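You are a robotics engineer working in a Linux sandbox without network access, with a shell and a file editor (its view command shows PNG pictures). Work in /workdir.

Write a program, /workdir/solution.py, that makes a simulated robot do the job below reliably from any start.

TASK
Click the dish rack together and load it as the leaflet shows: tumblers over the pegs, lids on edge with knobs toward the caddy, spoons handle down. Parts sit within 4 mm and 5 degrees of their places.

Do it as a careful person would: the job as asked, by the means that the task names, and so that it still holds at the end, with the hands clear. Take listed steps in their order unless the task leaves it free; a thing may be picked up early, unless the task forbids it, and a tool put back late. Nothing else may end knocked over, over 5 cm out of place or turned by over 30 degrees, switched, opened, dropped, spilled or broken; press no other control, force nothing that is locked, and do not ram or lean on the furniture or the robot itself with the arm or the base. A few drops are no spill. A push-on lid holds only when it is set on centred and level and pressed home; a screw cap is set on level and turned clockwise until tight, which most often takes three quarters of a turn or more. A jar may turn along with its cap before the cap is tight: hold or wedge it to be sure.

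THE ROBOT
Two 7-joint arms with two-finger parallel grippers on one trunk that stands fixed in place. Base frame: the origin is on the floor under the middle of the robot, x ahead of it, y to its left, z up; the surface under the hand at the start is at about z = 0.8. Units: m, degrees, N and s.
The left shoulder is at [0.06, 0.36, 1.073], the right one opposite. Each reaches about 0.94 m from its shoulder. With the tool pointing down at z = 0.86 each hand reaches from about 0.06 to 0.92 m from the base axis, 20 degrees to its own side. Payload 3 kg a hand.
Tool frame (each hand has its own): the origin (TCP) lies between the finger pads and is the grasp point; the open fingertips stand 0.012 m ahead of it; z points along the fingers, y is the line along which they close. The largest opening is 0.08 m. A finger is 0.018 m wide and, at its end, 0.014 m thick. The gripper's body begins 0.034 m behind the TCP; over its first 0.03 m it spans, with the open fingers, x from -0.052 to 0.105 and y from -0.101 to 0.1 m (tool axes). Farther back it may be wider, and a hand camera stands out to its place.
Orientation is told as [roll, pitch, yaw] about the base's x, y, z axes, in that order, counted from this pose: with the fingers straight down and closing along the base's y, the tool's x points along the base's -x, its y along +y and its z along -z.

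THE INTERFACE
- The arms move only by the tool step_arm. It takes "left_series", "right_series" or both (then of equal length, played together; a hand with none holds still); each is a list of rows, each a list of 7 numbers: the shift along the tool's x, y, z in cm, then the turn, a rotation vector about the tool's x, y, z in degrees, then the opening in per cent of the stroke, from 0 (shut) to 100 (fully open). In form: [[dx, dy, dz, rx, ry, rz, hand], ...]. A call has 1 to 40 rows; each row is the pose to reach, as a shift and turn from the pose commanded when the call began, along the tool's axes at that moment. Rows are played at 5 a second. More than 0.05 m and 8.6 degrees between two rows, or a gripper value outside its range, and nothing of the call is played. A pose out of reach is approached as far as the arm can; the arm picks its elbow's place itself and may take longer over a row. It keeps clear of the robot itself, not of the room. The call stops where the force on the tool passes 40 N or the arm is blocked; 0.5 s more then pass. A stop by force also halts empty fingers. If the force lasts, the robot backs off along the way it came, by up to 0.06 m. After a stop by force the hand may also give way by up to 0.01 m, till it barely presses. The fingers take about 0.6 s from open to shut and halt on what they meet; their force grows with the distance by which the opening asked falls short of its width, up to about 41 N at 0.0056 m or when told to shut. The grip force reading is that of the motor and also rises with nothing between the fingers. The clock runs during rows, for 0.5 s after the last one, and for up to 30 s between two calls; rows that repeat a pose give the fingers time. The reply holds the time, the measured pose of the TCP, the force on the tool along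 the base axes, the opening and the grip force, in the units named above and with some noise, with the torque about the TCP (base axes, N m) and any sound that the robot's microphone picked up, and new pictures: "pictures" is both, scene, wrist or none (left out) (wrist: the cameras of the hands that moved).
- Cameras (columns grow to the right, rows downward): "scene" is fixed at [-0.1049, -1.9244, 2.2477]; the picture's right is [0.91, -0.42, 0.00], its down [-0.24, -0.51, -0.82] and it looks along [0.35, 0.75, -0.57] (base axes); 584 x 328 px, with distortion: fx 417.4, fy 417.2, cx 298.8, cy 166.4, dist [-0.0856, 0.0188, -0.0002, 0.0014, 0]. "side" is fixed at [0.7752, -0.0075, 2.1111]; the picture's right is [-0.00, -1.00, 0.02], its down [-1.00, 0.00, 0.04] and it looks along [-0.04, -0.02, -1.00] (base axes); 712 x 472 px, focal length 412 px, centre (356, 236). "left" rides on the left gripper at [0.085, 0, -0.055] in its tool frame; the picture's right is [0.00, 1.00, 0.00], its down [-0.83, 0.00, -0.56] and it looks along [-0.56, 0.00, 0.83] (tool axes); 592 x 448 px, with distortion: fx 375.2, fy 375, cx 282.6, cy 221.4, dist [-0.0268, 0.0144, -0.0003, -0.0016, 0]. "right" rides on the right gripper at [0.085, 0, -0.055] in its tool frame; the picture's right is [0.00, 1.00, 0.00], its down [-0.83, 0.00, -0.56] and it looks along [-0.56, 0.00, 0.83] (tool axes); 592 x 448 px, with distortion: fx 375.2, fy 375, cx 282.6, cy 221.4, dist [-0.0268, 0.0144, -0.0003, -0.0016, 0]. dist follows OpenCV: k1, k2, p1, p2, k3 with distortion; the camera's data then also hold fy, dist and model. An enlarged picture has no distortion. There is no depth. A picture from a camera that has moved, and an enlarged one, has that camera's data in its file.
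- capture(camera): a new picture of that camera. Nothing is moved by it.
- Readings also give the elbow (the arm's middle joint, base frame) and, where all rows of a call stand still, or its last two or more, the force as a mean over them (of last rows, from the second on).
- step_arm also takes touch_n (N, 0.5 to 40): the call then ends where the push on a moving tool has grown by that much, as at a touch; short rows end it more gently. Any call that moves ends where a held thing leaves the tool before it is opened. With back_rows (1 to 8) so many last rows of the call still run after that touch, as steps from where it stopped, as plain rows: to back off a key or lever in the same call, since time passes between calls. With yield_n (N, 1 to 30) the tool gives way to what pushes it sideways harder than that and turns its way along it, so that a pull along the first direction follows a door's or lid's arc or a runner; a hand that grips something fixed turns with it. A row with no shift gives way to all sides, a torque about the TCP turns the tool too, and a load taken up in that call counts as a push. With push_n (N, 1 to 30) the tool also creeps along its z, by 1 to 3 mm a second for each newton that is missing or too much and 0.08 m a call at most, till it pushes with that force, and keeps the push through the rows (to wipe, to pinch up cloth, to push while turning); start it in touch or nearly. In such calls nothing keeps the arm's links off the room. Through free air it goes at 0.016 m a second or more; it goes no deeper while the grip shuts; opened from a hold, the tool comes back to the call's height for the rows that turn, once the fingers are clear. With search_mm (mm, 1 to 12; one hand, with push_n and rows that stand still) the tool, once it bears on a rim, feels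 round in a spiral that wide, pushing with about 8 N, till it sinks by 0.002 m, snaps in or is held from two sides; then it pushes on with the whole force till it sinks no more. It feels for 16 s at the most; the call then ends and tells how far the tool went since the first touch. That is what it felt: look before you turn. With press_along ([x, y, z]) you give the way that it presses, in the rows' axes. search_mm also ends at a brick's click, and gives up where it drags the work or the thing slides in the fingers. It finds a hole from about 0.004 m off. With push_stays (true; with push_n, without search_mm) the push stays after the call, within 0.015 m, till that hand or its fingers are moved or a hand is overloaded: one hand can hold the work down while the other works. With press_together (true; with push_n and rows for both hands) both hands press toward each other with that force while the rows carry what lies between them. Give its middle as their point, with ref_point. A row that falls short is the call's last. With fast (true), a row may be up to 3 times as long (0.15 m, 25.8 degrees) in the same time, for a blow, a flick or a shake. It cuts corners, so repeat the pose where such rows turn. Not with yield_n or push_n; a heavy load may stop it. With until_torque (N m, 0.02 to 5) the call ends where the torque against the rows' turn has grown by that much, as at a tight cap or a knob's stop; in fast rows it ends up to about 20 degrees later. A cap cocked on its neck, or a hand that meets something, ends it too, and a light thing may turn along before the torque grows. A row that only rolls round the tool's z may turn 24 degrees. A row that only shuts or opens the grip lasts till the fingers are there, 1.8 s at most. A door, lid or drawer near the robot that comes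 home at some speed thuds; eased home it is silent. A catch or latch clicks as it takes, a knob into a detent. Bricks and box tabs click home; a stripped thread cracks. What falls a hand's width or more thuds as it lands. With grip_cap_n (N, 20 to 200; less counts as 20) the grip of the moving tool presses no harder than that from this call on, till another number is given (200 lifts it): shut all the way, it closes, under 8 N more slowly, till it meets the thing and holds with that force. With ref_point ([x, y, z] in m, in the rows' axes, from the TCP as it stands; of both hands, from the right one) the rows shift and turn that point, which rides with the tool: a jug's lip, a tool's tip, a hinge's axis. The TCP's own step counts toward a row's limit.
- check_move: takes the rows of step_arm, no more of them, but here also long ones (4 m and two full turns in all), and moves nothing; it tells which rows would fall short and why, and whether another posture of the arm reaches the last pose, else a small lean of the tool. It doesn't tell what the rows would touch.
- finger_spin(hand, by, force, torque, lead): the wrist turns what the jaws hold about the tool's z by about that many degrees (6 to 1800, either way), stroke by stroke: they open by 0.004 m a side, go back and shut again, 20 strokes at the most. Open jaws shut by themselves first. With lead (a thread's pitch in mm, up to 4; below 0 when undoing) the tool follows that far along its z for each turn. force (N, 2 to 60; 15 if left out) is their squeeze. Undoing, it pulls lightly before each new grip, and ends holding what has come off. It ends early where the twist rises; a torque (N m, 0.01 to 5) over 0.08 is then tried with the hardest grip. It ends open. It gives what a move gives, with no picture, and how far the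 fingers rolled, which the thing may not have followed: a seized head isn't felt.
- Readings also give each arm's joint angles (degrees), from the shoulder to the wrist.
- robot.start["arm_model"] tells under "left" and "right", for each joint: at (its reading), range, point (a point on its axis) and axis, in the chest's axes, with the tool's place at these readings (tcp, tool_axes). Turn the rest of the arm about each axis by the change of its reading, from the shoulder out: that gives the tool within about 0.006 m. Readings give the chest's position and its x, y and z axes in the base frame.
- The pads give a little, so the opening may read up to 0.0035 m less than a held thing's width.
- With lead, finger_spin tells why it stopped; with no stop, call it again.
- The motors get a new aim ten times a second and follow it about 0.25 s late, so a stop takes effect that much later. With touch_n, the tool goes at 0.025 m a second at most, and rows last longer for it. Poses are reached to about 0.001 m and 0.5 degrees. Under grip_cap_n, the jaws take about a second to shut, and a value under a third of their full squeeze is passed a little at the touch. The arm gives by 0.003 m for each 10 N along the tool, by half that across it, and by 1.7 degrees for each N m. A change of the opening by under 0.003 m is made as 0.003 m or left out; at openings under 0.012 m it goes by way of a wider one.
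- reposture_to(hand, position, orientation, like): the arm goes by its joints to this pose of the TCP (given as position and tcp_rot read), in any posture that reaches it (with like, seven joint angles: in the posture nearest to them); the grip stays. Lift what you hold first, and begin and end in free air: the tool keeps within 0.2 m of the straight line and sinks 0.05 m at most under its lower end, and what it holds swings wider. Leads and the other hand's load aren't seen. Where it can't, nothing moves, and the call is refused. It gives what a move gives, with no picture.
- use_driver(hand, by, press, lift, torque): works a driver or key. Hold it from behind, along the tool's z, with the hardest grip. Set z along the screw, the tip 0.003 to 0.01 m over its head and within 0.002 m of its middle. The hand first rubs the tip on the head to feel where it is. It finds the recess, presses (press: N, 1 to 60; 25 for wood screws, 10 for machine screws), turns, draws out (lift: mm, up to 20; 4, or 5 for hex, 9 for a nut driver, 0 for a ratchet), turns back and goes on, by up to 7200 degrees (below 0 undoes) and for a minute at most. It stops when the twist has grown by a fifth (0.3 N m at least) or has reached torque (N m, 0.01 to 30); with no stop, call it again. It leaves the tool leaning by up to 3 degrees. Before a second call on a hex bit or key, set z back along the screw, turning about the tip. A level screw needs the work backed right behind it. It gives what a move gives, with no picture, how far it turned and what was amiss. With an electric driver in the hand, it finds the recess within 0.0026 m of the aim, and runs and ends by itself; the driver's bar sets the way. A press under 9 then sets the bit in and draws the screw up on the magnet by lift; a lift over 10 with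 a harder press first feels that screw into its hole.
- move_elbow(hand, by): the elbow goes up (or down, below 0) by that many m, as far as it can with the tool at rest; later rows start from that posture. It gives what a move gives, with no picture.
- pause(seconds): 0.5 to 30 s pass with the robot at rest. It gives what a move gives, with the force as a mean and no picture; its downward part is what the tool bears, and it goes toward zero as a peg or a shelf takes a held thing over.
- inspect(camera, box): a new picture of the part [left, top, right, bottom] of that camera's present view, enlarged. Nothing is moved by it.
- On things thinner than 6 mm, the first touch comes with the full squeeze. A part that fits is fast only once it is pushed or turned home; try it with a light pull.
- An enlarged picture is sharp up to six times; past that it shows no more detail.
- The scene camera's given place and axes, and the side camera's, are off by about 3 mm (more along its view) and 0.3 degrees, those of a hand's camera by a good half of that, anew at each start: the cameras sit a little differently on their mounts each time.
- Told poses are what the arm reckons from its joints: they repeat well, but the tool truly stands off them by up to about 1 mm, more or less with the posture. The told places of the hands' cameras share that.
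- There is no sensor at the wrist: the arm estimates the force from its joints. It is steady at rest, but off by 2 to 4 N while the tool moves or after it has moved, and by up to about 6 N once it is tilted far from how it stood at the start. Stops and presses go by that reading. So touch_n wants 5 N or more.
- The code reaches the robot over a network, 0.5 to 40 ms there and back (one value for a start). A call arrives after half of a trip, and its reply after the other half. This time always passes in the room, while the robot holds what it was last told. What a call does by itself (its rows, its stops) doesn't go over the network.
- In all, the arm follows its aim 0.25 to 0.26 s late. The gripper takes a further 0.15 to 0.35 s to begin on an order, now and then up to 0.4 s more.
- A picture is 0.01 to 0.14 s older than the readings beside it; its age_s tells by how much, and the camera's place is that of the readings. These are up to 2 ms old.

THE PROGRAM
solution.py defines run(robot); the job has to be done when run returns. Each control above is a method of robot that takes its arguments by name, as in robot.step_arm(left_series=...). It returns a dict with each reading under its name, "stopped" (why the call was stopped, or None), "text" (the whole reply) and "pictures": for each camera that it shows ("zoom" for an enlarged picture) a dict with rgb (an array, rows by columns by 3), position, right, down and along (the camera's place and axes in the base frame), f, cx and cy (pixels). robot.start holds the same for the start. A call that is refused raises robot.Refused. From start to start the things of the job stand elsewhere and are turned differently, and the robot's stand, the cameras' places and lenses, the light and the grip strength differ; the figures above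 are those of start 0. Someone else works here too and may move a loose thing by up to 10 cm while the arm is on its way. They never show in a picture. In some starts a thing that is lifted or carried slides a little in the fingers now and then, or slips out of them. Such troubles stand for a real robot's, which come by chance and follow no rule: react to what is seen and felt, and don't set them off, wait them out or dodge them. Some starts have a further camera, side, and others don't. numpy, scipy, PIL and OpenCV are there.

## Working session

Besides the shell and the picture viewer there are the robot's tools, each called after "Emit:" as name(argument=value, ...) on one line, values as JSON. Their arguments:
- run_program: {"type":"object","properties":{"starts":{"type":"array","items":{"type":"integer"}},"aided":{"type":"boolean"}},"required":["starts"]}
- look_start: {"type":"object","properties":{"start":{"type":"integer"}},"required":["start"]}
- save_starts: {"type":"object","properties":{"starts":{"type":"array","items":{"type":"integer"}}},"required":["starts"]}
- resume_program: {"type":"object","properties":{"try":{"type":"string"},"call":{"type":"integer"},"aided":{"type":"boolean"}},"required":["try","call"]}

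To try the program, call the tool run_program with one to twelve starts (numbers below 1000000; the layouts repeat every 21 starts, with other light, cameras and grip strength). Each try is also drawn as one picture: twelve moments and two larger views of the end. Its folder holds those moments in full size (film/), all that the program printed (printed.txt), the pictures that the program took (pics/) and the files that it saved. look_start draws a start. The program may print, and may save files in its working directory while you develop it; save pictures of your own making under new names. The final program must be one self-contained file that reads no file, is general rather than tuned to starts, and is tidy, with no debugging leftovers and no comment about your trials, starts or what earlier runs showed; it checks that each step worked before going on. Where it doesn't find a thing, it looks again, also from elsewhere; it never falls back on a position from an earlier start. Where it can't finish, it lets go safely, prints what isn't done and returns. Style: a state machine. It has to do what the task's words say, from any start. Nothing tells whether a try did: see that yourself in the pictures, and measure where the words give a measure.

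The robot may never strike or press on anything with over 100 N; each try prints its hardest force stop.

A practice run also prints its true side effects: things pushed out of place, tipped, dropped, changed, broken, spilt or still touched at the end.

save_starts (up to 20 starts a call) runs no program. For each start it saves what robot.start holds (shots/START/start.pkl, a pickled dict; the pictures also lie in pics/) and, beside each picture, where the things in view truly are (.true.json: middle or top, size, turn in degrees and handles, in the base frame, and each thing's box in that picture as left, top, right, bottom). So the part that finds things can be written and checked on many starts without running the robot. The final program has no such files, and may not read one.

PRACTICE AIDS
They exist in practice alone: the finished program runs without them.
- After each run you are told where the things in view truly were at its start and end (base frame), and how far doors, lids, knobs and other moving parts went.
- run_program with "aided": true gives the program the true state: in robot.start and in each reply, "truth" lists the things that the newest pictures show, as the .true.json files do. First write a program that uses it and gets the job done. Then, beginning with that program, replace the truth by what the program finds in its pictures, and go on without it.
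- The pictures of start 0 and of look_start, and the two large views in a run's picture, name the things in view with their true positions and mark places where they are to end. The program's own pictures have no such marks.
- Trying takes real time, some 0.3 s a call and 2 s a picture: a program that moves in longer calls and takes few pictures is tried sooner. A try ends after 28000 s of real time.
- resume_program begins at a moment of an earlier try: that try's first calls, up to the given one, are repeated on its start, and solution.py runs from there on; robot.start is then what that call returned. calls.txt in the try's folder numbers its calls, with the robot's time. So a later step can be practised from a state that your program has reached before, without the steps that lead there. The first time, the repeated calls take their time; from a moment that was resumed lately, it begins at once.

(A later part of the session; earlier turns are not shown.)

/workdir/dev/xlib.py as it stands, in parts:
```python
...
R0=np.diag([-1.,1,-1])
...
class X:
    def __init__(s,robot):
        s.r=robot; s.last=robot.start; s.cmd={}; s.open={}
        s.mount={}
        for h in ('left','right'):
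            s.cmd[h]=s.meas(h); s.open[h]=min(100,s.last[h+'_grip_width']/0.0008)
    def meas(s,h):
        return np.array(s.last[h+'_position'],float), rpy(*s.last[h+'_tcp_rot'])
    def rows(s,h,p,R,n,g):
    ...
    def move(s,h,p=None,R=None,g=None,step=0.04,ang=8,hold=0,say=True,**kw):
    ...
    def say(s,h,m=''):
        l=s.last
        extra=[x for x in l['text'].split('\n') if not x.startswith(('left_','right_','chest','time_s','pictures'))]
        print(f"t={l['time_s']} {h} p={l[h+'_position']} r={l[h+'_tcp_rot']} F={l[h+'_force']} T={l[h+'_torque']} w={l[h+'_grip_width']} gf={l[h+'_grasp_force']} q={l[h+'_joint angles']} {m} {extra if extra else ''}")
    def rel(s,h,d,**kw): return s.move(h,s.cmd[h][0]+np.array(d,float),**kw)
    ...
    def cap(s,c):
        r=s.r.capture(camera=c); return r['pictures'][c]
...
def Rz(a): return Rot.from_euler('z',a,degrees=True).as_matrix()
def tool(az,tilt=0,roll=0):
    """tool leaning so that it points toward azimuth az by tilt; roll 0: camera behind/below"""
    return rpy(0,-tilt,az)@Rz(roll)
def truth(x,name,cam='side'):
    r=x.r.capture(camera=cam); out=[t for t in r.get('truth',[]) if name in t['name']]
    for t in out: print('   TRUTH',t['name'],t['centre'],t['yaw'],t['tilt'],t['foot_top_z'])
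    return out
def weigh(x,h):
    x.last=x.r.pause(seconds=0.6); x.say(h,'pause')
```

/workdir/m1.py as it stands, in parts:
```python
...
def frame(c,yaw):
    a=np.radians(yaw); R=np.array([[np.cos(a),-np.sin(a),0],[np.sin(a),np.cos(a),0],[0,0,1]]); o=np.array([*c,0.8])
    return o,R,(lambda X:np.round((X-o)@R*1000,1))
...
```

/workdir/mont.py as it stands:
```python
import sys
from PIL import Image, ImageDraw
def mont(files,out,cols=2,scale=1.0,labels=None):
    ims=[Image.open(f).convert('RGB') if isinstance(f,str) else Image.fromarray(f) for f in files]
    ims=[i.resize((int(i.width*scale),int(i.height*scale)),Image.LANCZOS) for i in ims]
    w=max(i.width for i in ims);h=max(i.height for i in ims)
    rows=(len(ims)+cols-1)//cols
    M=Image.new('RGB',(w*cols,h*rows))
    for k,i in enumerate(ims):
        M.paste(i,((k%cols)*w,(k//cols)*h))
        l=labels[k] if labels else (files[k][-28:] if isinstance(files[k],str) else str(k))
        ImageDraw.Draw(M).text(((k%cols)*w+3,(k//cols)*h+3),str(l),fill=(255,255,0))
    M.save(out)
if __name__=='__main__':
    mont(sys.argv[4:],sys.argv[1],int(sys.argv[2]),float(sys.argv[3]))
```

View /workdir/v/a.png

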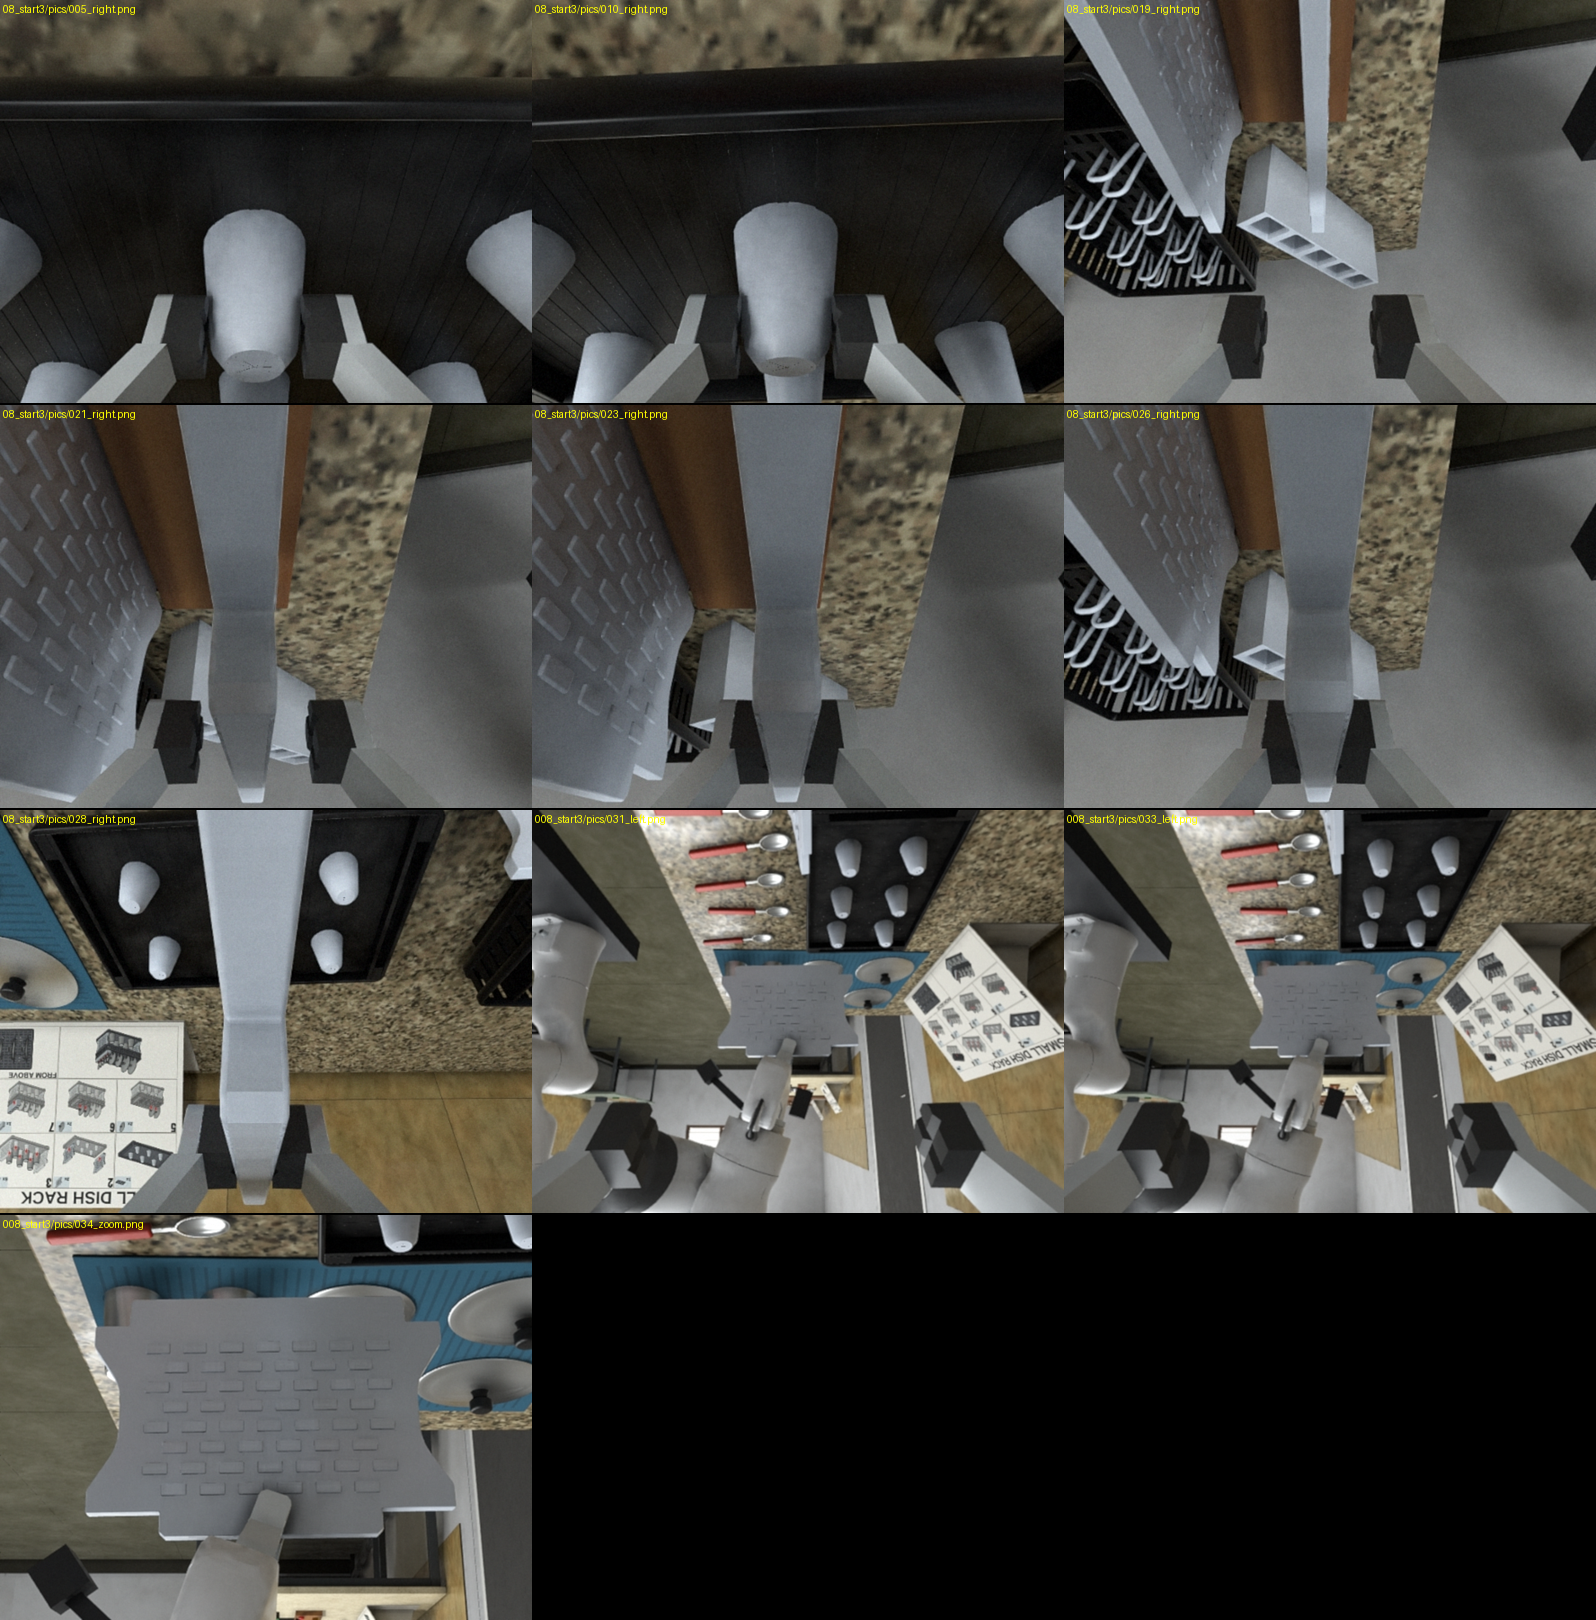

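```bash
cd /workdir; mkdir -p src; cat > src/00_head.py <<'E'
"""Click the dish rack together and load it in the order of its leaflet.

A state machine (class Job) runs the steps. Things are found in the pictures of the two hand
cameras by matching outlines of known parts; grips and paths are chosen against a model of the arms
and of what stands on the table. Units: m, degrees, N. Poses are 4 x 4 matrices in the base frame.
"""
import itertools
import math

import cv2
import numpy as np
from scipy.optimize import least_squares
from scipy.spatial import ConvexHull
from scipy.spatial.transform import Rotation

TABLE = 0.8
HANDS = ("left", "right")


# ---------------------------------------------------------------- geometry

def pose(x=0.0, y=0.0, z=0.0, rx=0.0, ry=0.0, rz=0.0):
    """A shift and turns about the fixed x, y and z axes, in that order."""
    T = np.eye(4)
    T[:3, :3] = Rotation.from_euler("xyz", [rx, ry, rz], degrees=True).as_matrix()
    T[:3, 3] = x, y, z
    return T


def twist(step):
    """The pose of a six-vector: a shift and a rotation vector in radians."""
    T = np.eye(4)
    T[:3, :3] = Rotation.from_rotvec(step[3:6]).as_matrix()
    T[:3, 3] = step[:3]
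    return T


def untwist(T):
    return np.r_[T[:3, 3], Rotation.from_matrix(T[:3, :3]).as_rotvec()]


def inverse(T):
    out = np.eye(4)
    out[:3, :3] = T[:3, :3].T
    out[:3, 3] = -T[:3, :3].T @ T[:3, 3]
    return out


def carry(T, points):
    return np.asarray(points, float) @ T[:3, :3].T + T[:3, 3]


def shifted(T, offset):
    out = T.copy()
    out[:3, 3] += offset
    return out


def raised(T, height):
    return shifted(T, (0.0, 0.0, height))


def blend(A, B, share):
    return A @ twist(untwist(inverse(A) @ B) * share)


def apart(A, B):
    """Distance and angle between two poses."""
    step = untwist(inverse(A) @ B)
    return float(np.linalg.norm(step[:3])), math.degrees(np.linalg.norm(step[3:]))


def unit(v):
    v = np.asarray(v, float)
    return v / (np.linalg.norm(v, axis=-1, keepdims=True) + 1e-12)


def angle(a, b):
    return math.degrees(math.acos(np.clip(unit(a) @ unit(b), -1.0, 1.0)))


def wrap(degrees, period=360.0):
    return (degrees + period / 2) % period - period / 2


def heading(T):
    return math.degrees(math.atan2(T[1, 0], T[0, 0]))


def lean(T):
    return angle(T[:3, 2], (0, 0, 1))


def tool(point, azimuth=0.0, tilt=0.0, flipped=False):
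    """The TCP at a point, fingers down but swung by tilt toward the azimuth; the camera trails unless flipped."""
    return pose(*point, ry=-tilt, rz=azimuth) @ pose(ry=180, rz=180 if flipped else 0)
E
cat > src/10_shapes.py <<'E'


# ---------------------------------------------------------------- shapes: unions of convex pieces

def block(x, y, z, bevel=0.0):
    """Corners of a box from its ranges in mm; a single number stands for the range from minus to plus it."""
    spans = np.array([(-s, s) if np.isscalar(s) else s for s in (x, y, z)], float)
    cuts = [np.eye(3)[k] == 0 for k in range(3)] if bevel else [np.zeros(3)]
    return np.vstack([list(itertools.product(*(spans + np.outer(cut, (bevel, -bevel))))) for cut in cuts]) / 1000


def lathe(profile, x=0.0, y=0.0, sides=32):
    """A convex turned piece from (radius, height) pairs in mm."""
    a = np.arange(sides) * 2 * math.pi / sides
    return np.vstack([np.c_[x + r * np.cos(a), y + r * np.sin(a), np.full(sides, z)] for r, z in profile]) / 1000


def slabs(profile, half):
    """An upright plate from (half width, height) pairs in mm, as a stack of convex slabs."""
    return [np.array([(s * w, t * half, z) for w, z in pair for s in (-1, 1) for t in (-1, 1)]) / 1000
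            for pair in zip(profile, profile[1:]) if pair[1][1] > pair[0][1]]


def wire(path, radius):
    """A round wire along a path in mm, as a chain of rods."""
    path = np.array(path, float)
    a = np.arange(12)[:, None] * math.pi / 6
    along = unit(np.gradient(path, axis=0))
    u = unit(np.cross(along, (0, 1, 0)))
    rings = [p + radius * (np.cos(a) * s + np.sin(a) * np.cross(t, s)) for p, t, s in zip(path, along, u)]
    return [np.vstack(pair) / 1000 for pair in zip(rings, rings[1:])]
E
cat > src/20_vision.py <<'E'


# ---------------------------------------------------------------- pictures

class View:
    """A picture with its camera; mount is the camera's correction, shared by all its pictures."""

    def __init__(self, picture, mount, blockers=()):
        self.rgb = np.ascontiguousarray(picture["rgb"])
        self.height, self.width = self.rgb.shape[:2]
        self.focal = np.array([picture["f"], picture.get("fy", picture["f"])], float)
        self.centre = np.array([picture["cx"], picture["cy"]], float) - 0.5
        self.dist = np.array(picture.get("dist", np.zeros(5)), float)
        self.told = np.eye(4)
        axes = np.column_stack([picture[k] for k in ("right", "down", "along")])
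        self.told[:3, :3] = Rotation.from_matrix(axes).as_matrix()
        self.told[:3, 3] = picture["position"]
        self.mount = mount
        self.blocked = self.mask(blockers, grow=3)
        self.layers = {}

    @property
    def T(self):
        return self.told @ self.mount

    def local(self, points):
        return carry(inverse(self.T), points)

    def pixels(self, local):
        depth = np.maximum(local[..., 2], 0.005)
        x, y = local[..., 0] / depth, local[..., 1] / depth
        k1, k2, p1, p2, k3 = self.dist
        r = np.minimum(x * x + y * y, 1.5)
        k = 1 + r * (k1 + r * (k2 + r * k3))
        near = r < 1.5
        bent = np.stack([x * k + near * (2 * p1 * x * y + p2 * (r + 2 * x * x)),
                         y * k + near * (p1 * (r + 2 * y * y) + 2 * p2 * x * y)], -1)
        return bent * self.focal + self.centre

    def project(self, points):
        return self.pixels(self.local(points))

    def rays(self, uv):
        K = np.array([[self.focal[0], 0, self.centre[0]], [0, self.focal[1], self.centre[1]], [0, 0, 1]])
        flat = cv2.undistortPoints(np.asarray(uv, float).reshape(-1, 1, 2), K, self.dist).reshape(-1, 2)
        return np.c_[flat, np.ones(len(flat))]

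    def mask(self, pieces, grow=0):
        out = np.zeros((self.height, self.width), np.uint8)
        for piece in pieces:
            local = self.local(piece)
            if local[:, 2].max() > 0.01:
                uv = np.clip(self.pixels(local), -3e4, 3e4)
                cv2.fillConvexPoly(out, cv2.convexHull(np.round(uv * 8).astype(np.int32)), 1, shift=3)
        return cv2.dilate(out, np.ones((2 * grow + 1,) * 2, np.uint8)) if grow else out

    def lookup(self, mask, uv, outside=1):
        u, v = np.round(np.clip(uv, -9, 1e4)).astype(int).T
        inside = (u >= 2) & (u < self.width - 2) & (v >= 2) & (v < self.height - 2)
        return np.where(inside, mask[np.clip(v, 0, self.height - 1), np.clip(u, 0, self.width - 1)], outside)

    def layer(self, paint):
        if paint not in self.layers:
            self.layers[paint] = paint(cv2.GaussianBlur(self.rgb.astype(np.float32), (0, 0), 0.7))
        return self.layers[paint]


def sample(image, uv):
    uv = uv.astype(np.float32)
    return cv2.remap(image, uv[..., 0], uv[..., 1], cv2.INTER_LINEAR, borderMode=cv2.BORDER_REPLICATE)


def pale(rgb):
    return rgb[..., 2] / 255


def dark(rgb):
    return -rgb.mean(-1) / 255


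def red(rgb):
    return (rgb[..., 0] - rgb[..., 1]) / 255


def colour(rgb):
    return rgb / 255


def outline(view, pieces, T, spacing=4.0):
    """Points on the outer contour of the pieces: their place on the thing, their pixel and outward normal."""
    placed = [carry(T, piece) for piece in pieces]
    points, normals = [np.zeros((0, 3))], [np.zeros((0, 2))]
    for piece, world in zip(pieces, placed):
        local = view.local(world)
        uv = view.pixels(local)
        if local[:, 2].min() < 0.01 or (uv.max(0) < 0).any() or (uv.min(0) > (view.width, view.height)).any():
            continue
        a = cv2.convexHull(uv.astype(np.float32), returnPoints=False).ravel()
        b = np.roll(a, -1)
        edges = uv[b] - uv[a]
        lengths = np.linalg.norm(edges, axis=1) + 1e-9
        ends = np.cumsum(lengths)
        marks = np.arange(spacing / 2, min(ends[-1], 2e4), spacing)
        k = np.searchsorted(ends, marks)
        share = (1 - (ends[k] - marks) / lengths[k])[:, None]
        za, zb = local[a[k], 2:], local[b[k], 2:]
        share = share * za / (share * za + (1 - share) * zb)
        points.append(piece[a[k]] * (1 - share) + piece[b[k]] * share)
        normal = np.c_[edges[k, 1], -edges[k, 0]] / lengths[k, None]
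        normals.append(normal * np.sign(((uv[a[k]] - uv.mean(0)) * normal).sum(1))[:, None])
    points, normals = np.vstack(points), np.vstack(normals)
    uv = view.project(carry(T, points))
    free = (view.lookup(view.mask(placed), uv + 2.0 * normals) == 0) & (view.lookup(view.blocked, uv) == 0)
    return points[free], uv[free], normals[free]


def edge_offsets(view, paint, uv, normals, reach):
    """How far along each normal the picture's edge lies, and how strong it is."""
    steps = np.arange(-reach - 1.5, reach + 1.6, 0.5)
    tangents = normals[:, ::-1] * (1, -1)
    line = uv[:, None] + steps[None, :, None] * normals[:, None]
    profile = sum(sample(view.layer(paint), line + side * tangents[:, None]) for side in (-1.3, 0, 1.3)) / 3
    fall = profile[:, :-4] - profile[:, 4:]
    fall = np.linalg.norm(fall, axis=-1) / 1.4 if fall.ndim == 3 else fall
    steps = steps[2:-2]
    peak = (fall[:, 1:-1] >= fall[:, :-2]) & (fall[:, 1:-1] > fall[:, 2:])
    k = 1 + np.argmax(peak * fall[:, 1:-1] * np.exp(-0.5 * (steps[1:-1] / reach) ** 2), axis=1)
    rows = np.arange(len(k))
    before, here, after = fall[rows, k - 1], fall[rows, k], fall[rows, k + 1]
    offset = steps[k] + np.clip(0.25 * (after - before) / np.maximum(2 * here - before - after, 1e-6), -0.5, 0.5)
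    return offset, np.maximum(here, 0) * peak[rows, k - 1]
E
cat > fitshape.py <<'E'
import pickle,glob
for f in ['00_head','10_shapes','20_vision']: exec(open(f'src/{f}.py').read())
from mont import mont
def solve(views,build,paint,x0,names,reaches=(8,5,3,2,2),draw=None):
    x=np.array(x0,float)
    for reach in reaches:
        obs=[]
        pieces,T=build(x)
        for v in views:
            P,uv,n=outline(v,pieces,T)
            if len(P)<5: continue
            off,st=edge_offsets(v,paint,uv,n,reach)
            ok=st>0.025
            # express every point as a blend of vertices by a local linear model
            obs.append((v,P[ok],uv[ok]+off[ok,None]*n[ok],n[ok]))
        V0=np.vstack(pieces); 
        # attach to piece edges: nearest segment among hull vertex pairs -> use finite difference of support function
        ids=np.concatenate([[i]*len(p) for i,p in enumerate(pieces)])
        att=[]
        for v,P,tg,n in obs:
            d=np.linalg.norm(P[:,None]-V0[None],axis=-1); a=d.argmin(1)
            u=P-V0[a]; L=np.linalg.norm(u,axis=1)+1e-9
            w=V0[None]-V0[a][:,None]; wl=np.linalg.norm(w,axis=-1)+1e-9
            c=(w*u[:,None]).sum(-1)/wl/L[:,None]-(wl<L[:,None])*2
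            b=c.argmax(1); s=np.clip(L/wl[np.arange(len(a)),b],0,1)[:,None]; att.append((a,b,s))
        def res(x):
            pc,T=build(x); V=np.vstack(pc)
            return np.concatenate([((v.project(carry(T,V[a]*(1-s)+V[b]*s))-tg)*n).sum(1) for (v,P,tg,n),(a,b,s) in zip(obs,att)]+[(x-x0)*0.1])
        s=least_squares(res,x,loss='cauchy',f_scale=max(0.7,reach/4)); x=s.x
    print({k:round(float(a),2) for k,a in zip(names,x)},'med',np.median(abs(s.fun)).round(2),len(s.fun))
    if draw:
        ims=[]; pieces,T=build(x)
        for v in views:
            im=(255*(v.rgb/255)**0.6).astype(np.uint8); P,uv,n=outline(v,pieces,T)
            for p in uv: im[int(round(p[1])),int(round(p[0]))]=(255,0,255)
            ims.append(im)
        mont(ims,draw,3)
    return x
if __name__=='__main__':
    D=pickle.load(open('E3.pkl','rb'))
    for p in D.values():
        if 'dist' in p: p['cx']+=0.5; p['cy']+=0.5
    V=lambda *n:[View(D[k],np.eye(4)) for k in n]
    def base(x):
        return [lathe([(x[3],12),(x[4],x[5]),(x[6],x[7])],i*x[8],j*x[9],16) for i in(-1,1) for j in (-1,0,1)],pose(x[0]/1000,x[1]/1000,0.8+x[10]/1000,rz=x[2])
    solve(V('baseD_0','baseA_0','baseB_0','baseD','baseA','baseB'),base,pale,[798,-97,17,19,11,55,8,58.5,48.5,100,0],'x y yaw r0 r1 z1 r2 z2 a b dz'.split())
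    def basket(x):
        out=[]
        for k in range(4):
            for sx in(-1,1):
                for sy in(-1,1):
                    prof=[(x[3],19),(x[4],x[5]),(x[6],x[7]),(x[8],x[9])]
                    prof=[(-a,z) for a,z in prof]+prof[::-1]
                    out+=wire([(sx*x[10]+a,x[11]-k*x[12]+sy*(x[13]+x[14]*(z-19)/54),z) for a,z in prof],x[15])
        return out,pose(x[0]/1000,x[1]/1000,0.8,rz=x[2])
    solve(V('basA_0','basA_1','basA_2','basB_0','basC_0','basC_1','basD_0','basA','basC'),basket,pale,[726,358,-3,17.5,12,62,9,69,3.5,72.5,39,146,70,7,4.5,2.4],'x y yaw a0 a1 z1 a2 z2 a3 z3 xc y0 pitch g flare r'.split(),draw='v/a.png')
    def caddy(x): return [block(x[3],x[4],(0,x[5]))],pose(x[0]/1000,x[1]/1000,0.8,rz=x[2])
    solve(V('cadA_0','cadB_0','cadA','cadB'),caddy,pale,[517,431,-63,102.5,18.5,85],'x y yaw a b h'.split())
    def lid(x): return [lathe([(x[2],0),(x[2],x[3])],sides=64)],pose(x[0]/1000,x[1]/1000,0.804)
    solve(V('lidB_0','lidA','baseD'),lid,colour,[856,-430,75,2],'x y r t'.split())
    def knob(x): return [lathe([(x[2],x[3]),(x[4],x[5])]),lathe([(x[4],x[5]),(x[6],x[7]),(x[6],x[8]),(x[9],x[10])])],pose(x[0]/1000,x[1]/1000,0.804)
    solve(V('lidA_0','lidB_1'),knob,dark,[686,-431,11,14,9,21,13.5,26,35,10,38],'x y r0 z0 r1 z1 r2 z2 z3 r4 z4'.split())
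    def tum(x): return [lathe([(x[2],0),(x[3],x[4]),(x[5],80)],sides=48)],pose(x[0]/1000,x[1]/1000,0.804)
    solve(V('tumA_0','tumB_0'),tum,colour,[467,-405,29,23,77.5,21],'x y r0 r1 z1 r2'.split(),draw='v/b.png')
E
python3 fitshape.py
```

```text
{'x': 799.68, 'y': -96.79, 'yaw': 16.69, 'r0': 19.41, 'r1': 12.36, 'z1': 51.93, 'r2': 7.09, 'z2': 59.02, 'a': 48.56, 'b': 100.72, 'dz': 1.5} med 0.31 1257
{'x': 725.63, 'y': 357.37, 'yaw': -3.15, 'a0': 15.13, 'a1': 10.77, 'z1': 60.67, 'a2': 8.66, 'z2': 64.67, 'a3': 5.18, 'z3': 67.12, 'xc': 38.44, 'y0': 145.35, 'pitch': 70.09, 'g': 4.39, 'flare': 8.44, 'r': 2.43} med 0.61 4503
{'x': 516.73, 'y': 431.14, 'yaw': -62.88, 'a': 102.58, 'b': 18.48, 'h': 84.92} med 0.12 1058
{'x': 860.85, 'y': -428.62, 'r': 75.43, 't': 3.4} med 0.46 382
{'x': 677.78, 'y': -430.04, 'r0': 10.67, 'z0': 19.73, 'r1': 7.5, 'z1': 26.6, 'r2': 13.2, 'z2': 31.77, 'z3': 40.52, 'r4': 11.75, 'z4': 43.12} med 0.51 182
{'x': 468.4, 'y': -404.6, 'r0': 29.19, 'r1': 22.11, 'z1': 77.69, 'r2': 19.51} med 0.25 277
```

View /workdir/v/a.png

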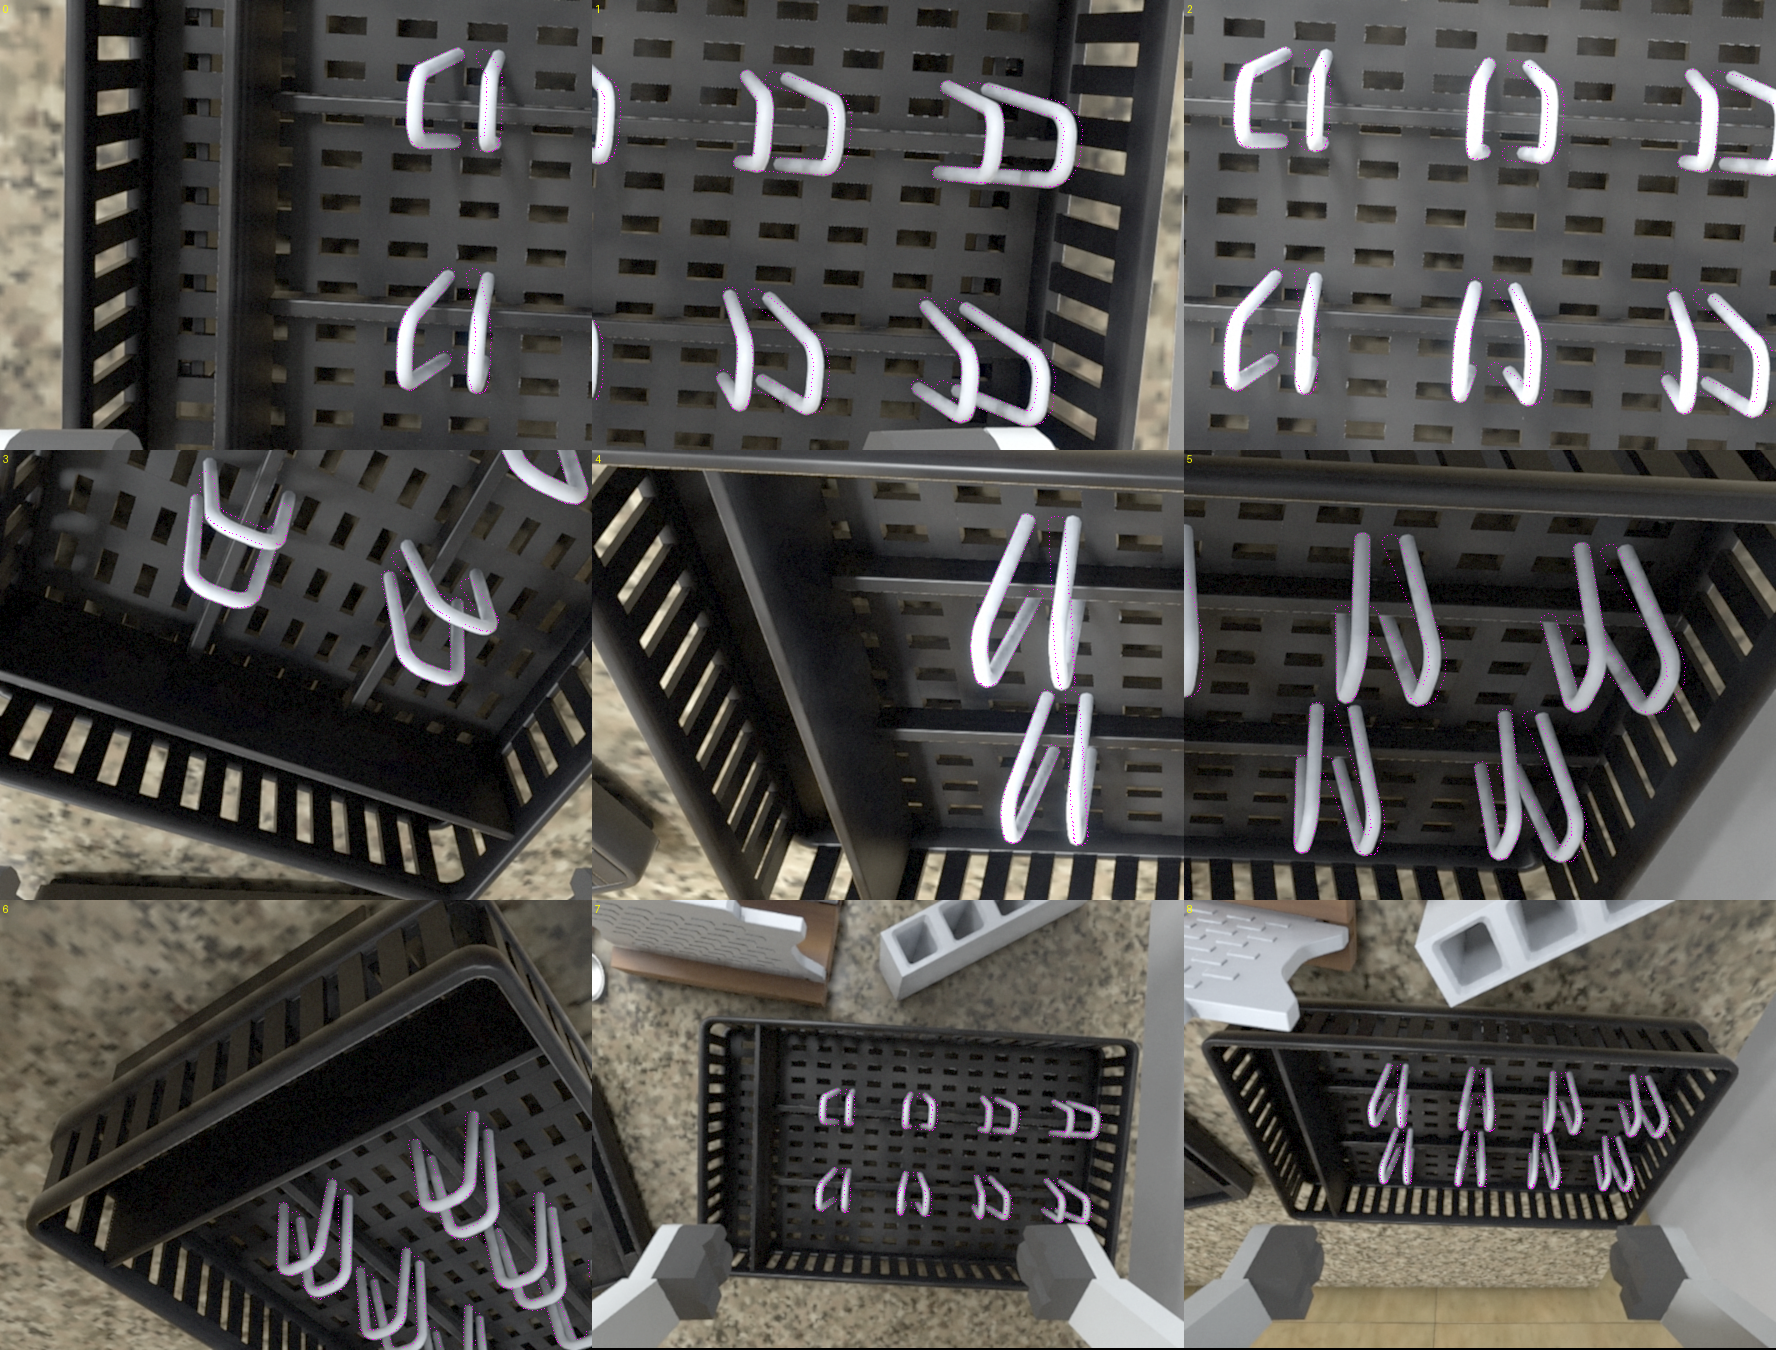

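```bash
cd /workdir; cat > fs2.py <<'E'
from fitshape import *
D=pickle.load(open('E3.pkl','rb'))
for p in D.values():
    if 'dist' in p: p['cx']+=0.5; p['cy']+=0.5
V=lambda *n:[View(D[k],np.eye(4)) for k in n]
def basket(x):
    out=[]
    for k in range(4):
        for sx in(-1,1):
            for s in range(2):
                pts=x[5+s*24:29+s*24].reshape(8,3)
                out+=wire([(sx*a,146-k*x[3]+b,z) for a,b,z in pts],x[4])
    return out,pose(x[0]/1000,x[1]/1000,0.8,rz=x[2])
prof=[(22,19),(27.5,60),(30,64.7),(33.5,67),(43.5,67),(47,64.7),(49.3,60),(56.5,19)]
x0=[725.6,357.4,-3.15,70,2.4]+[c for a,z in prof for c in (a,6.5+2.5*(z-19)/48,z)]+[c for a,z in prof for c in (a,-6.5-7*(z-19)/48,z)]
x=solve(V('basA_0','basA_1','basA_2','basB_0','basC_0','basC_1','basD_0'),basket,pale,x0,'x y yaw pitch r'.split(),reaches=(8,5,3,2),draw='v/a.png')
print(np.round(x[5:].reshape(2,8,3),1))
E
time python3 fs2.py
```

```text
{'x': 725.87, 'y': 358.46, 'yaw': -3.19, 'pitch': 70.14, 'r': 2.41} med 0.33 5299
[[[ 24.1   8.   19.2]
  [ 27.5   8.4  60.6]
  [ 29.5   8.5  64.5]
  [ 33.4   8.4  67.2]
  [ 43.6   8.5  67.1]
  [ 47.5   8.4  64.1]
  [ 48.9   8.4  60.5]
  [ 54.1   8.   19.2]]

 [[ 24.   -6.   19.3]
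  [ 27.6 -12.6  61.4]
  [ 29.5 -13.1  64.5]
  [ 32.9 -13.5  67. ]
  [ 43.2 -13.6  67.2]
  [ 47.3 -13.1  64.3]
  [ 48.8 -12.6  61.3]
  [ 54.1  -6.   19.3]]]
real	0m12.992s
user	0m15.485s
sys	0m0.672s
```

```bash
cd /workdir; cat > src/30_kin.py <<'E'


# ---------------------------------------------------------------- arm model

class Chain:
    """Kinematics of one arm, for many postures at once."""

    def __init__(self, model, chest):
        self.at = np.array(model["at"], float)
        self.low, self.high = np.array(model["range"], float).T
        self.points = carry(chest, model["point"])
        self.axes = unit(np.array(model["axis"]) @ chest[:3, :3].T)
        self.tcp = np.eye(4)
        self.tcp[:3, :3] = Rotation.from_matrix(np.array(model["tool_axes"]).T).as_matrix()
        self.tcp[:3, 3] = model["tcp"]
        self.tcp = chest @ self.tcp
        self.cross = np.array([np.cross(np.eye(3), axis) for axis in self.axes])

    def forward(self, q):
        """Tool poses, and the point and axis of every joint."""
        turn = np.radians(np.atleast_2d(q) - self.at)
        R, p = np.tile(np.eye(3), (len(turn), 1, 1)), np.zeros((len(turn), 3))
        points, axes = np.empty((len(turn), 7, 3)), np.empty((len(turn), 7, 3))
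        for j, K in enumerate(self.cross):
            points[:, j], axes[:, j] = R @ self.points[j] + p, R @ self.axes[j]
            a = turn[:, j, None, None]
            R = R @ (np.eye(3) + np.sin(a) * K + (1 - np.cos(a)) * (K @ K))
            p = points[:, j] - R @ self.points[j]
        T = np.tile(np.eye(4), (len(turn), 1, 1))
        T[:, :3, :3], T[:, :3, 3] = R @ self.tcp[:3, :3], R @ self.tcp[:3, 3] + p
        return T, points, axes
E
cat > dev/base_lib.py <<'E'
def lib():
    g={}
    for f in ['00_head','10_shapes','20_vision','30_kin']: exec(open(f'/workdir/src/{f}.py').read(),globals())
lib()
PEGS=[lathe([(19.2,12),(12,52),(7,58.7)],i*48.5,j*100,16) for i in(-1,1) for j in (-1,0,1)]
HOOP=[(24,19),(27.5,60.5),(29.5,64.4),(33.3,67.1),(43.5,67.1),(47.4,64.2),(48.9,60.6),(54.1,19)]
HOOPS=[p for k in range(4) for sx in(-1,1) for y0,fl in ((8.2,0),(-6,-7.5)) for p in wire([(sx*a,146-70*k+y0+fl*(z-19)/48,z) for a,z in HOOP],2.4)]
def fingers(T,w):
    return [carry(T,p) for s in(-1,1) for p in (block(10,sorted((s*w*500,s*(w*500+15))),(-7,13)),block(12,sorted((s*(w*500+6),s*(w*500+27))),(-36,-4)))]
def view(x,h,pic): 
    p,R=x.meas(h); T=np.eye(4);T[:3,:3]=R;T[:3,3]=p
    return View(pic,x.mount.get(h,np.eye(4)),fingers(T,x.last[h+'_grip_width']))
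def fit(views,pieces,T,paint,free=(0,1,5),reaches=(10,6,3,2),draw=None):
    free=list(free)
    for reach in reaches:
        obs=[]
        for v in views:
            P,uv,n=outline(v,pieces,T)
            if len(P)<5: continue
            off,st=edge_offsets(v,paint,uv,n,reach); ok=st>0.025
            obs.append((v,P[ok],uv[ok]+off[ok,None]*n[ok],n[ok]))
        def mk(s):
            d=np.zeros(6); d[free]=s; return T@twist(d)
        s=least_squares(lambda s:np.concatenate([((v.project(carry(mk(s),P))-tg)*n).sum(1) for v,P,tg,n in obs]),np.zeros(len(free)),loss='cauchy',f_scale=max(0.6,reach/4),x_scale=0.001)
        T=mk(s.x)
    print('   fit',np.round(T[:3,3],4),np.round(Rotation.from_matrix(T[:3,:3]).as_euler('xyz',degrees=True),2),'med',np.median(abs(s.fun)).round(2),len(s.fun))
    return T
def mv(x,h,T,**kw): return x.move(h,T[:3,3],T[:3,:3],**kw)
def now(x,h):
    p,R=x.meas(h); T=np.eye(4);T[:3,:3]=R;T[:3,3]=p; return T
def repost(x,h,T,like=None):
    e=Rotation.from_matrix(T[:3,:3]@R0).as_euler('xyz',degrees=True)
    kw={} if like is None else dict(like=[float(a) for a in like])
    x.last=x.r.reposture_to(hand=h,position=[float(a) for a in T[:3,3]],orientation=[float(a) for a in e],**kw)
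    x.cmd[h]=(T[:3,3].copy(),T[:3,:3].copy()); x.say(h,f'repost err {np.round((now(x,h)[:3,3]-T[:3,3])*1000,1)} {apart(T,now(x,h))[1]:.1f}')
E
sed -i "s/and not x.startswith//; s/('left_','right_','chest','time_s','pictures')/('left_','right_','chest','time_s','pictures','left joints','right joints')/" dev/xlib.py
cat > mk.sh <<'E'
#!/bin/bash
cat dev/xlib.py dev/base_lib.py "$@" > solution.py
E
sed -i 's/^def tool(az/def tool_old(az/' dev/xlib.py
cat > dev/e5.py <<'E'
def run(robot):
    x=X(robot); h='right'
    chest=pose(*robot.start['chest position']); ch={k:Chain(robot.start['arm_model'][k],chest) for k in HANDS}
    def chk(h):
        T=ch[h].forward(x.last[h+'_joint angles'])[0][0]; print('   fk err',np.round((T[:3,3]-now(x,h)[:3,3])*1000,1),round(apart(T,now(x,h))[1],2))
    # rim grip test on the base: near long rim, closing across it
    B=pose(0.798,-0.097,0.8,rz=16.8)
    G=B@tool((-0.1075,0,0.0265),90,0,True)
    q=[14,30,7,95,0,55,-175+90]
    for like in ([14,30,7,95,0,55,100],[14,30,7,95,0,55,-80]):
        try: repost(x,h,raised(G,0.1),like); chk(h); break
        except robot.Refused as e: print('refused',e)
    x.move(h,g=30); mv(x,h,G,step=0.02,hold=1); x.move(h,g=0,hold=1); weigh(x,h)
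    x.rel(h,[0,0,0.04],step=0.01); weigh(x,h); truth(x,'base')
    B2=pose(0.745,-0.115,0.8); G2=B2@inverse(B)@G
    mv(x,h,raised(G2,0.04),step=0.01,ang=3,pictures='wrist'); truth(x,'base')
    mv(x,h,G2,step=0.005); x.move(h,g=30,hold=1); x.rel(h,[0,0,0.17]); truth(x,'base')
    repost(x,'left',tool((0.35,0.40,1.2)),[0,-40,0,140,0,80,0]); chk('left')
    repost(x,h,tool((0.66,-0.2,1.05)),[14,0,0,110,0,60,14]); chk(h)
    B2=fit([view(x,h,x.cap(h))],PEGS,B2,pale)
    n=np.array([0.98498,-0.17267,0]); top=np.array([0.46956,0.19458,0.948])+n*0.005
    G=tool(top+[0,0,-0.008],80.06,0)
    repost(x,h,raised(G,0.1),[40,20,10,105,0,55,-30]); chk(h); x.move(h,g=40)
    mv(x,h,G,step=0.02,hold=2); x.move(h,g=0,hold=1); x.rel(h,[0,0,0.20],step=0.03)
    S=B2@pose(0,-0.1695,0.028+0.124-0.008); G=S@tool((0,0,0))
    repost(x,h,raised(G,0.10),[10,20,0,95,0,65,10]); chk(h)
    mv(x,h,raised(G,0.03),step=0.02,hold=1,pictures='wrist')
    B2=fit([view(x,h,x.last['pictures'][h])],PEGS,B2,pale)
    G=B2@pose(0,-0.1695,0.028+0.124-0.008)@tool((0,0,0))
    mv(x,h,raised(G,0.025),hold=2); weigh(x,h)
    for dz in (20,17,14,11,8,6,4,2,0,-2,-4,-6):
        mv(x,h,raised(G,dz/1000),hold=1)
        if x.last['stopped']: break
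    x.move(h,g=40,hold=1,pictures='both'); x.rel(h,[0,0,0.1],pictures='wrist')
E
./mk.sh dev/e5.py
```

```text
(no output)
```

Emit:
run_program(starts=[3], aided=true)

```text
start 3: the program ran to its end; ended at 51 s after 40 calls; force stops 1, the hardest at 49 N; side effects: none; picture: runs/009_start3/film.png
truly, at the start (base frame, m): rack base middle [0.797, -0.098, 0.829], turned -163.0 degrees; small tumbler middle [0.467, -0.405, 0.844], turned -91.0 degrees; small tumbler middle [0.464, -0.51, 0.844], turned -91.0 degrees; small tumbler middle [0.461, -0.615, 0.844], turned -91.0 degrees; small tumbler middle [0.562, -0.408, 0.844], turned -91.0 degrees; small tumbler middle [0.559, -0.513, 0.844], turned -91.0 degrees; small tumbler middle [0.556, -0.618, 0.844], turned -91.0 degrees; rack basket middle [0.726, 0.358, 0.837], turned 177.0 degrees; large washed lid middle [0.856, -0.43, 0.823], turned -91.0 degrees; large washed lid middle [0.851, -0.615, 0.823], turned -91.0 degrees; small washed lid middle [0.686, -0.431, 0.823], turned -91.0 degrees; small washed lid middle [0.682, -0.596, 0.823], turned -91.0 degrees; spoon caddy middle [0.517, 0.431, 0.842], turned -63.0 degrees; red-handled spoon middle [0.5, 0.044, 0.805], turned 92.0 degrees; red-handled spoon middle [0.526, -0.021, 0.805], turned 100.0 degrees; red-handled spoon middle [0.516, -0.099, 0.805], turned 99.0 degrees
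truly, at the end (base frame, m): rack base middle [0.746, -0.117, 0.829], turned -180.0 degrees; small tumbler middle [0.467, -0.405, 0.844], turned -91.0 degrees; small tumbler middle [0.464, -0.51, 0.844], turned -91.0 degrees; small tumbler middle [0.461, -0.615, 0.844], turned -91.0 degrees; small tumbler middle [0.562, -0.408, 0.844], turned -91.0 degrees; small tumbler middle [0.559, -0.513, 0.844], turned -91.0 degrees; small tumbler middle [0.556, -0.618, 0.844], turned -91.0 degrees; rack basket middle [0.726, 0.358, 0.837], turned 177.0 degrees; large washed lid middle [0.856, -0.43, 0.823], turned -91.0 degrees; large washed lid middle [0.851, -0.615, 0.823], turned -91.0 degrees; small washed lid middle [0.686, -0.431, 0.823], turned -91.0 degrees; small washed lid middle [0.682, -0.596, 0.823], turned -91.0 degrees; spoon caddy middle [0.517, 0.431, 0.842], turned -63.0 degrees; red-handled spoon middle [0.5, 0.044, 0.805], turned 92.0 degrees; red-handled spoon middle [0.526, -0.021, 0.805], turned 100.0 degrees; red-handled spoon middle [0.516, -0.099, 0.805], turned 99.0 degrees
459, -0.2844, 0.9576] r=[0.3, 0.2, 0.5] F=[0.1, 0.0, -0.5] T=[-0.04, 0.15, 0.17] w=0.0096 gf=33.9 q=[7.2, 31.2, -1.1, 91.2, 1.0, 57.8, 5.2] err [ 0.   0.2 -0.4] 0.5 
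t=40.2 right p=[0.7457, -0.2843, 0.9551] r=[0.3, 0.2, 0.5] F=[0.1, -0.3, -0.5] T=[-0.03, 0.0, 0.29] w=0.0096 gf=34.0 q=[7.2, 31.3, -1.1, 91.3, 1.0, 57.5, 5.2] err [-0.2  0.3  0.1] 0.5 
t=41.1 right p=[0.746, -0.2843, 0.9519] r=[0.3, 0.2, 0.5] F=[0.0, -0.4, 0.0] T=[-0.06, 0.07, 0.18] w=0.0096 gf=33.4 q=[7.2, 31.6, -1.1, 91.5, 1.1, 57.1, 5.2] err [ 0.1  0.3 -0.1] 0.5 
t=42.0 right p=[0.7461, -0.2843, 0.9501] r=[0.3, 0.2, 0.5] F=[0.0, -0.5, -0.2] T=[-0.16, -0.01, 0.21] w=0.0096 gf=34.4 q=[7.2, 31.7, -1.1, 91.5, 1.1, 56.9, 5.1] err [0.2 0.3 0.1] 0.5 
t=43.0 right p=[0.7462, -0.2843, 0.9497] r=[0.2, 0.0, 0.5] F=[-1.0, -0.6, 3.0] T=[-0.17, -0.15, 0.17] w=0.0096 gf=34.2 q=[7.2, 31.7, -1.1, 91.7, 1.0, 56.6, 5.2] err [0.3 0.3 1.7] 0.4 
t=43.9 right p=[0.7462, -0.2843, 0.9493] r=[0.2, -0.1, 0.5] F=[-2.1, -0.7, 6.3] T=[-0.21, -0.13, 0.17] w=0.0096 gf=34.0 q=[7.2, 31.7, -1.2, 91.7, 0.9, 56.5, 5.2] err [0.3 0.3 3.3] 0.4 
t=44.8 right p=[0.7462, -0.2843, 0.9493] r=[0.2, -0.1, 0.5] F=[-3.1, -0.9, 9.7] T=[-0.22, -0.07, 0.16] w=0.0096 gf=34.0 q=[7.2, 31.7, -1.2, 91.7, 0.9, 56.5, 5.3] err [0.3 0.3 5.3] 0.4 
t=45.7 right p=[0.746, -0.2842, 0.9491] r=[-0.1, -0.2, 0.1] F=[-2.8, -0.6, 20.7] T=[0.06, 0.2, 0.1] w=0.0096 gf=34.4 q=[7.4, 31.7, -1.3, 91.7, 0.7, 56.4, 5.8] err [0.1 0.4 7.1] 0.2 
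t=46.6 right p=[0.7456, -0.2843, 0.9484] r=[0.0, -0.3, 0.1] F=[-10.8, -1.5, 35.2] T=[-0.11, 0.26, 0.07] w=0.0096 gf=34.3 q=[7.3, 31.8, -1.3, 91.9, 0.8, 56.1, 5.7] err [-0.3  0.3  8.4] 0.3 ['heard: snap']
t=47.4 right p=[0.7465, -0.2844, 0.9484] r=[0.0, -0.4, 0.2] F=[-2.3, -0.3, 4.9] T=[-0.14, 0.08, 0.15] w=0.0096 gf=33.8 q=[7.3, 31.6, -1.3, 92.0, 0.8, 56.0, 5.6] err [ 0.6  0.2 10.4] 0.4 ['stops so far: 1, the hardest at 49 N', 'stopped in row 2 (right hand): the force on the tool passed its limit at 49 N (the readings are from after the stop); the commanded pose is now the measured one']
t=49.7 right p=[0.7465, -0.2845, 0.9484] r=[0.0, -0.4, 0.2] F=[0.2, -0.3, 0.7] T=[-0.1, 0.14, 0.11] w=0.0317 gf=0.0 q=[7.3, 31.6, -1.3, 92.0, 0.7, 56.0, 5.6] err [ 0.  -0.1  0. ] 0.0 ['stops so far: 1, the hardest at 49 N']
t=50.9 right p=[0.7469, -0.2849, 1.0477] r=[0.0, -0.4, 0.2] F=[0.7, 0.6, -0.2] T=[-0.02, 0.19, -0.04] w=0.0317 gf=0.0 q=[7.3, 26.3, -1.3, 85.4, 0.5, 67.8, 5.7] err [ 0.4 -0.5 -0.7] 0.0 ['stops so far: 1, the hardest at 49 N']
```

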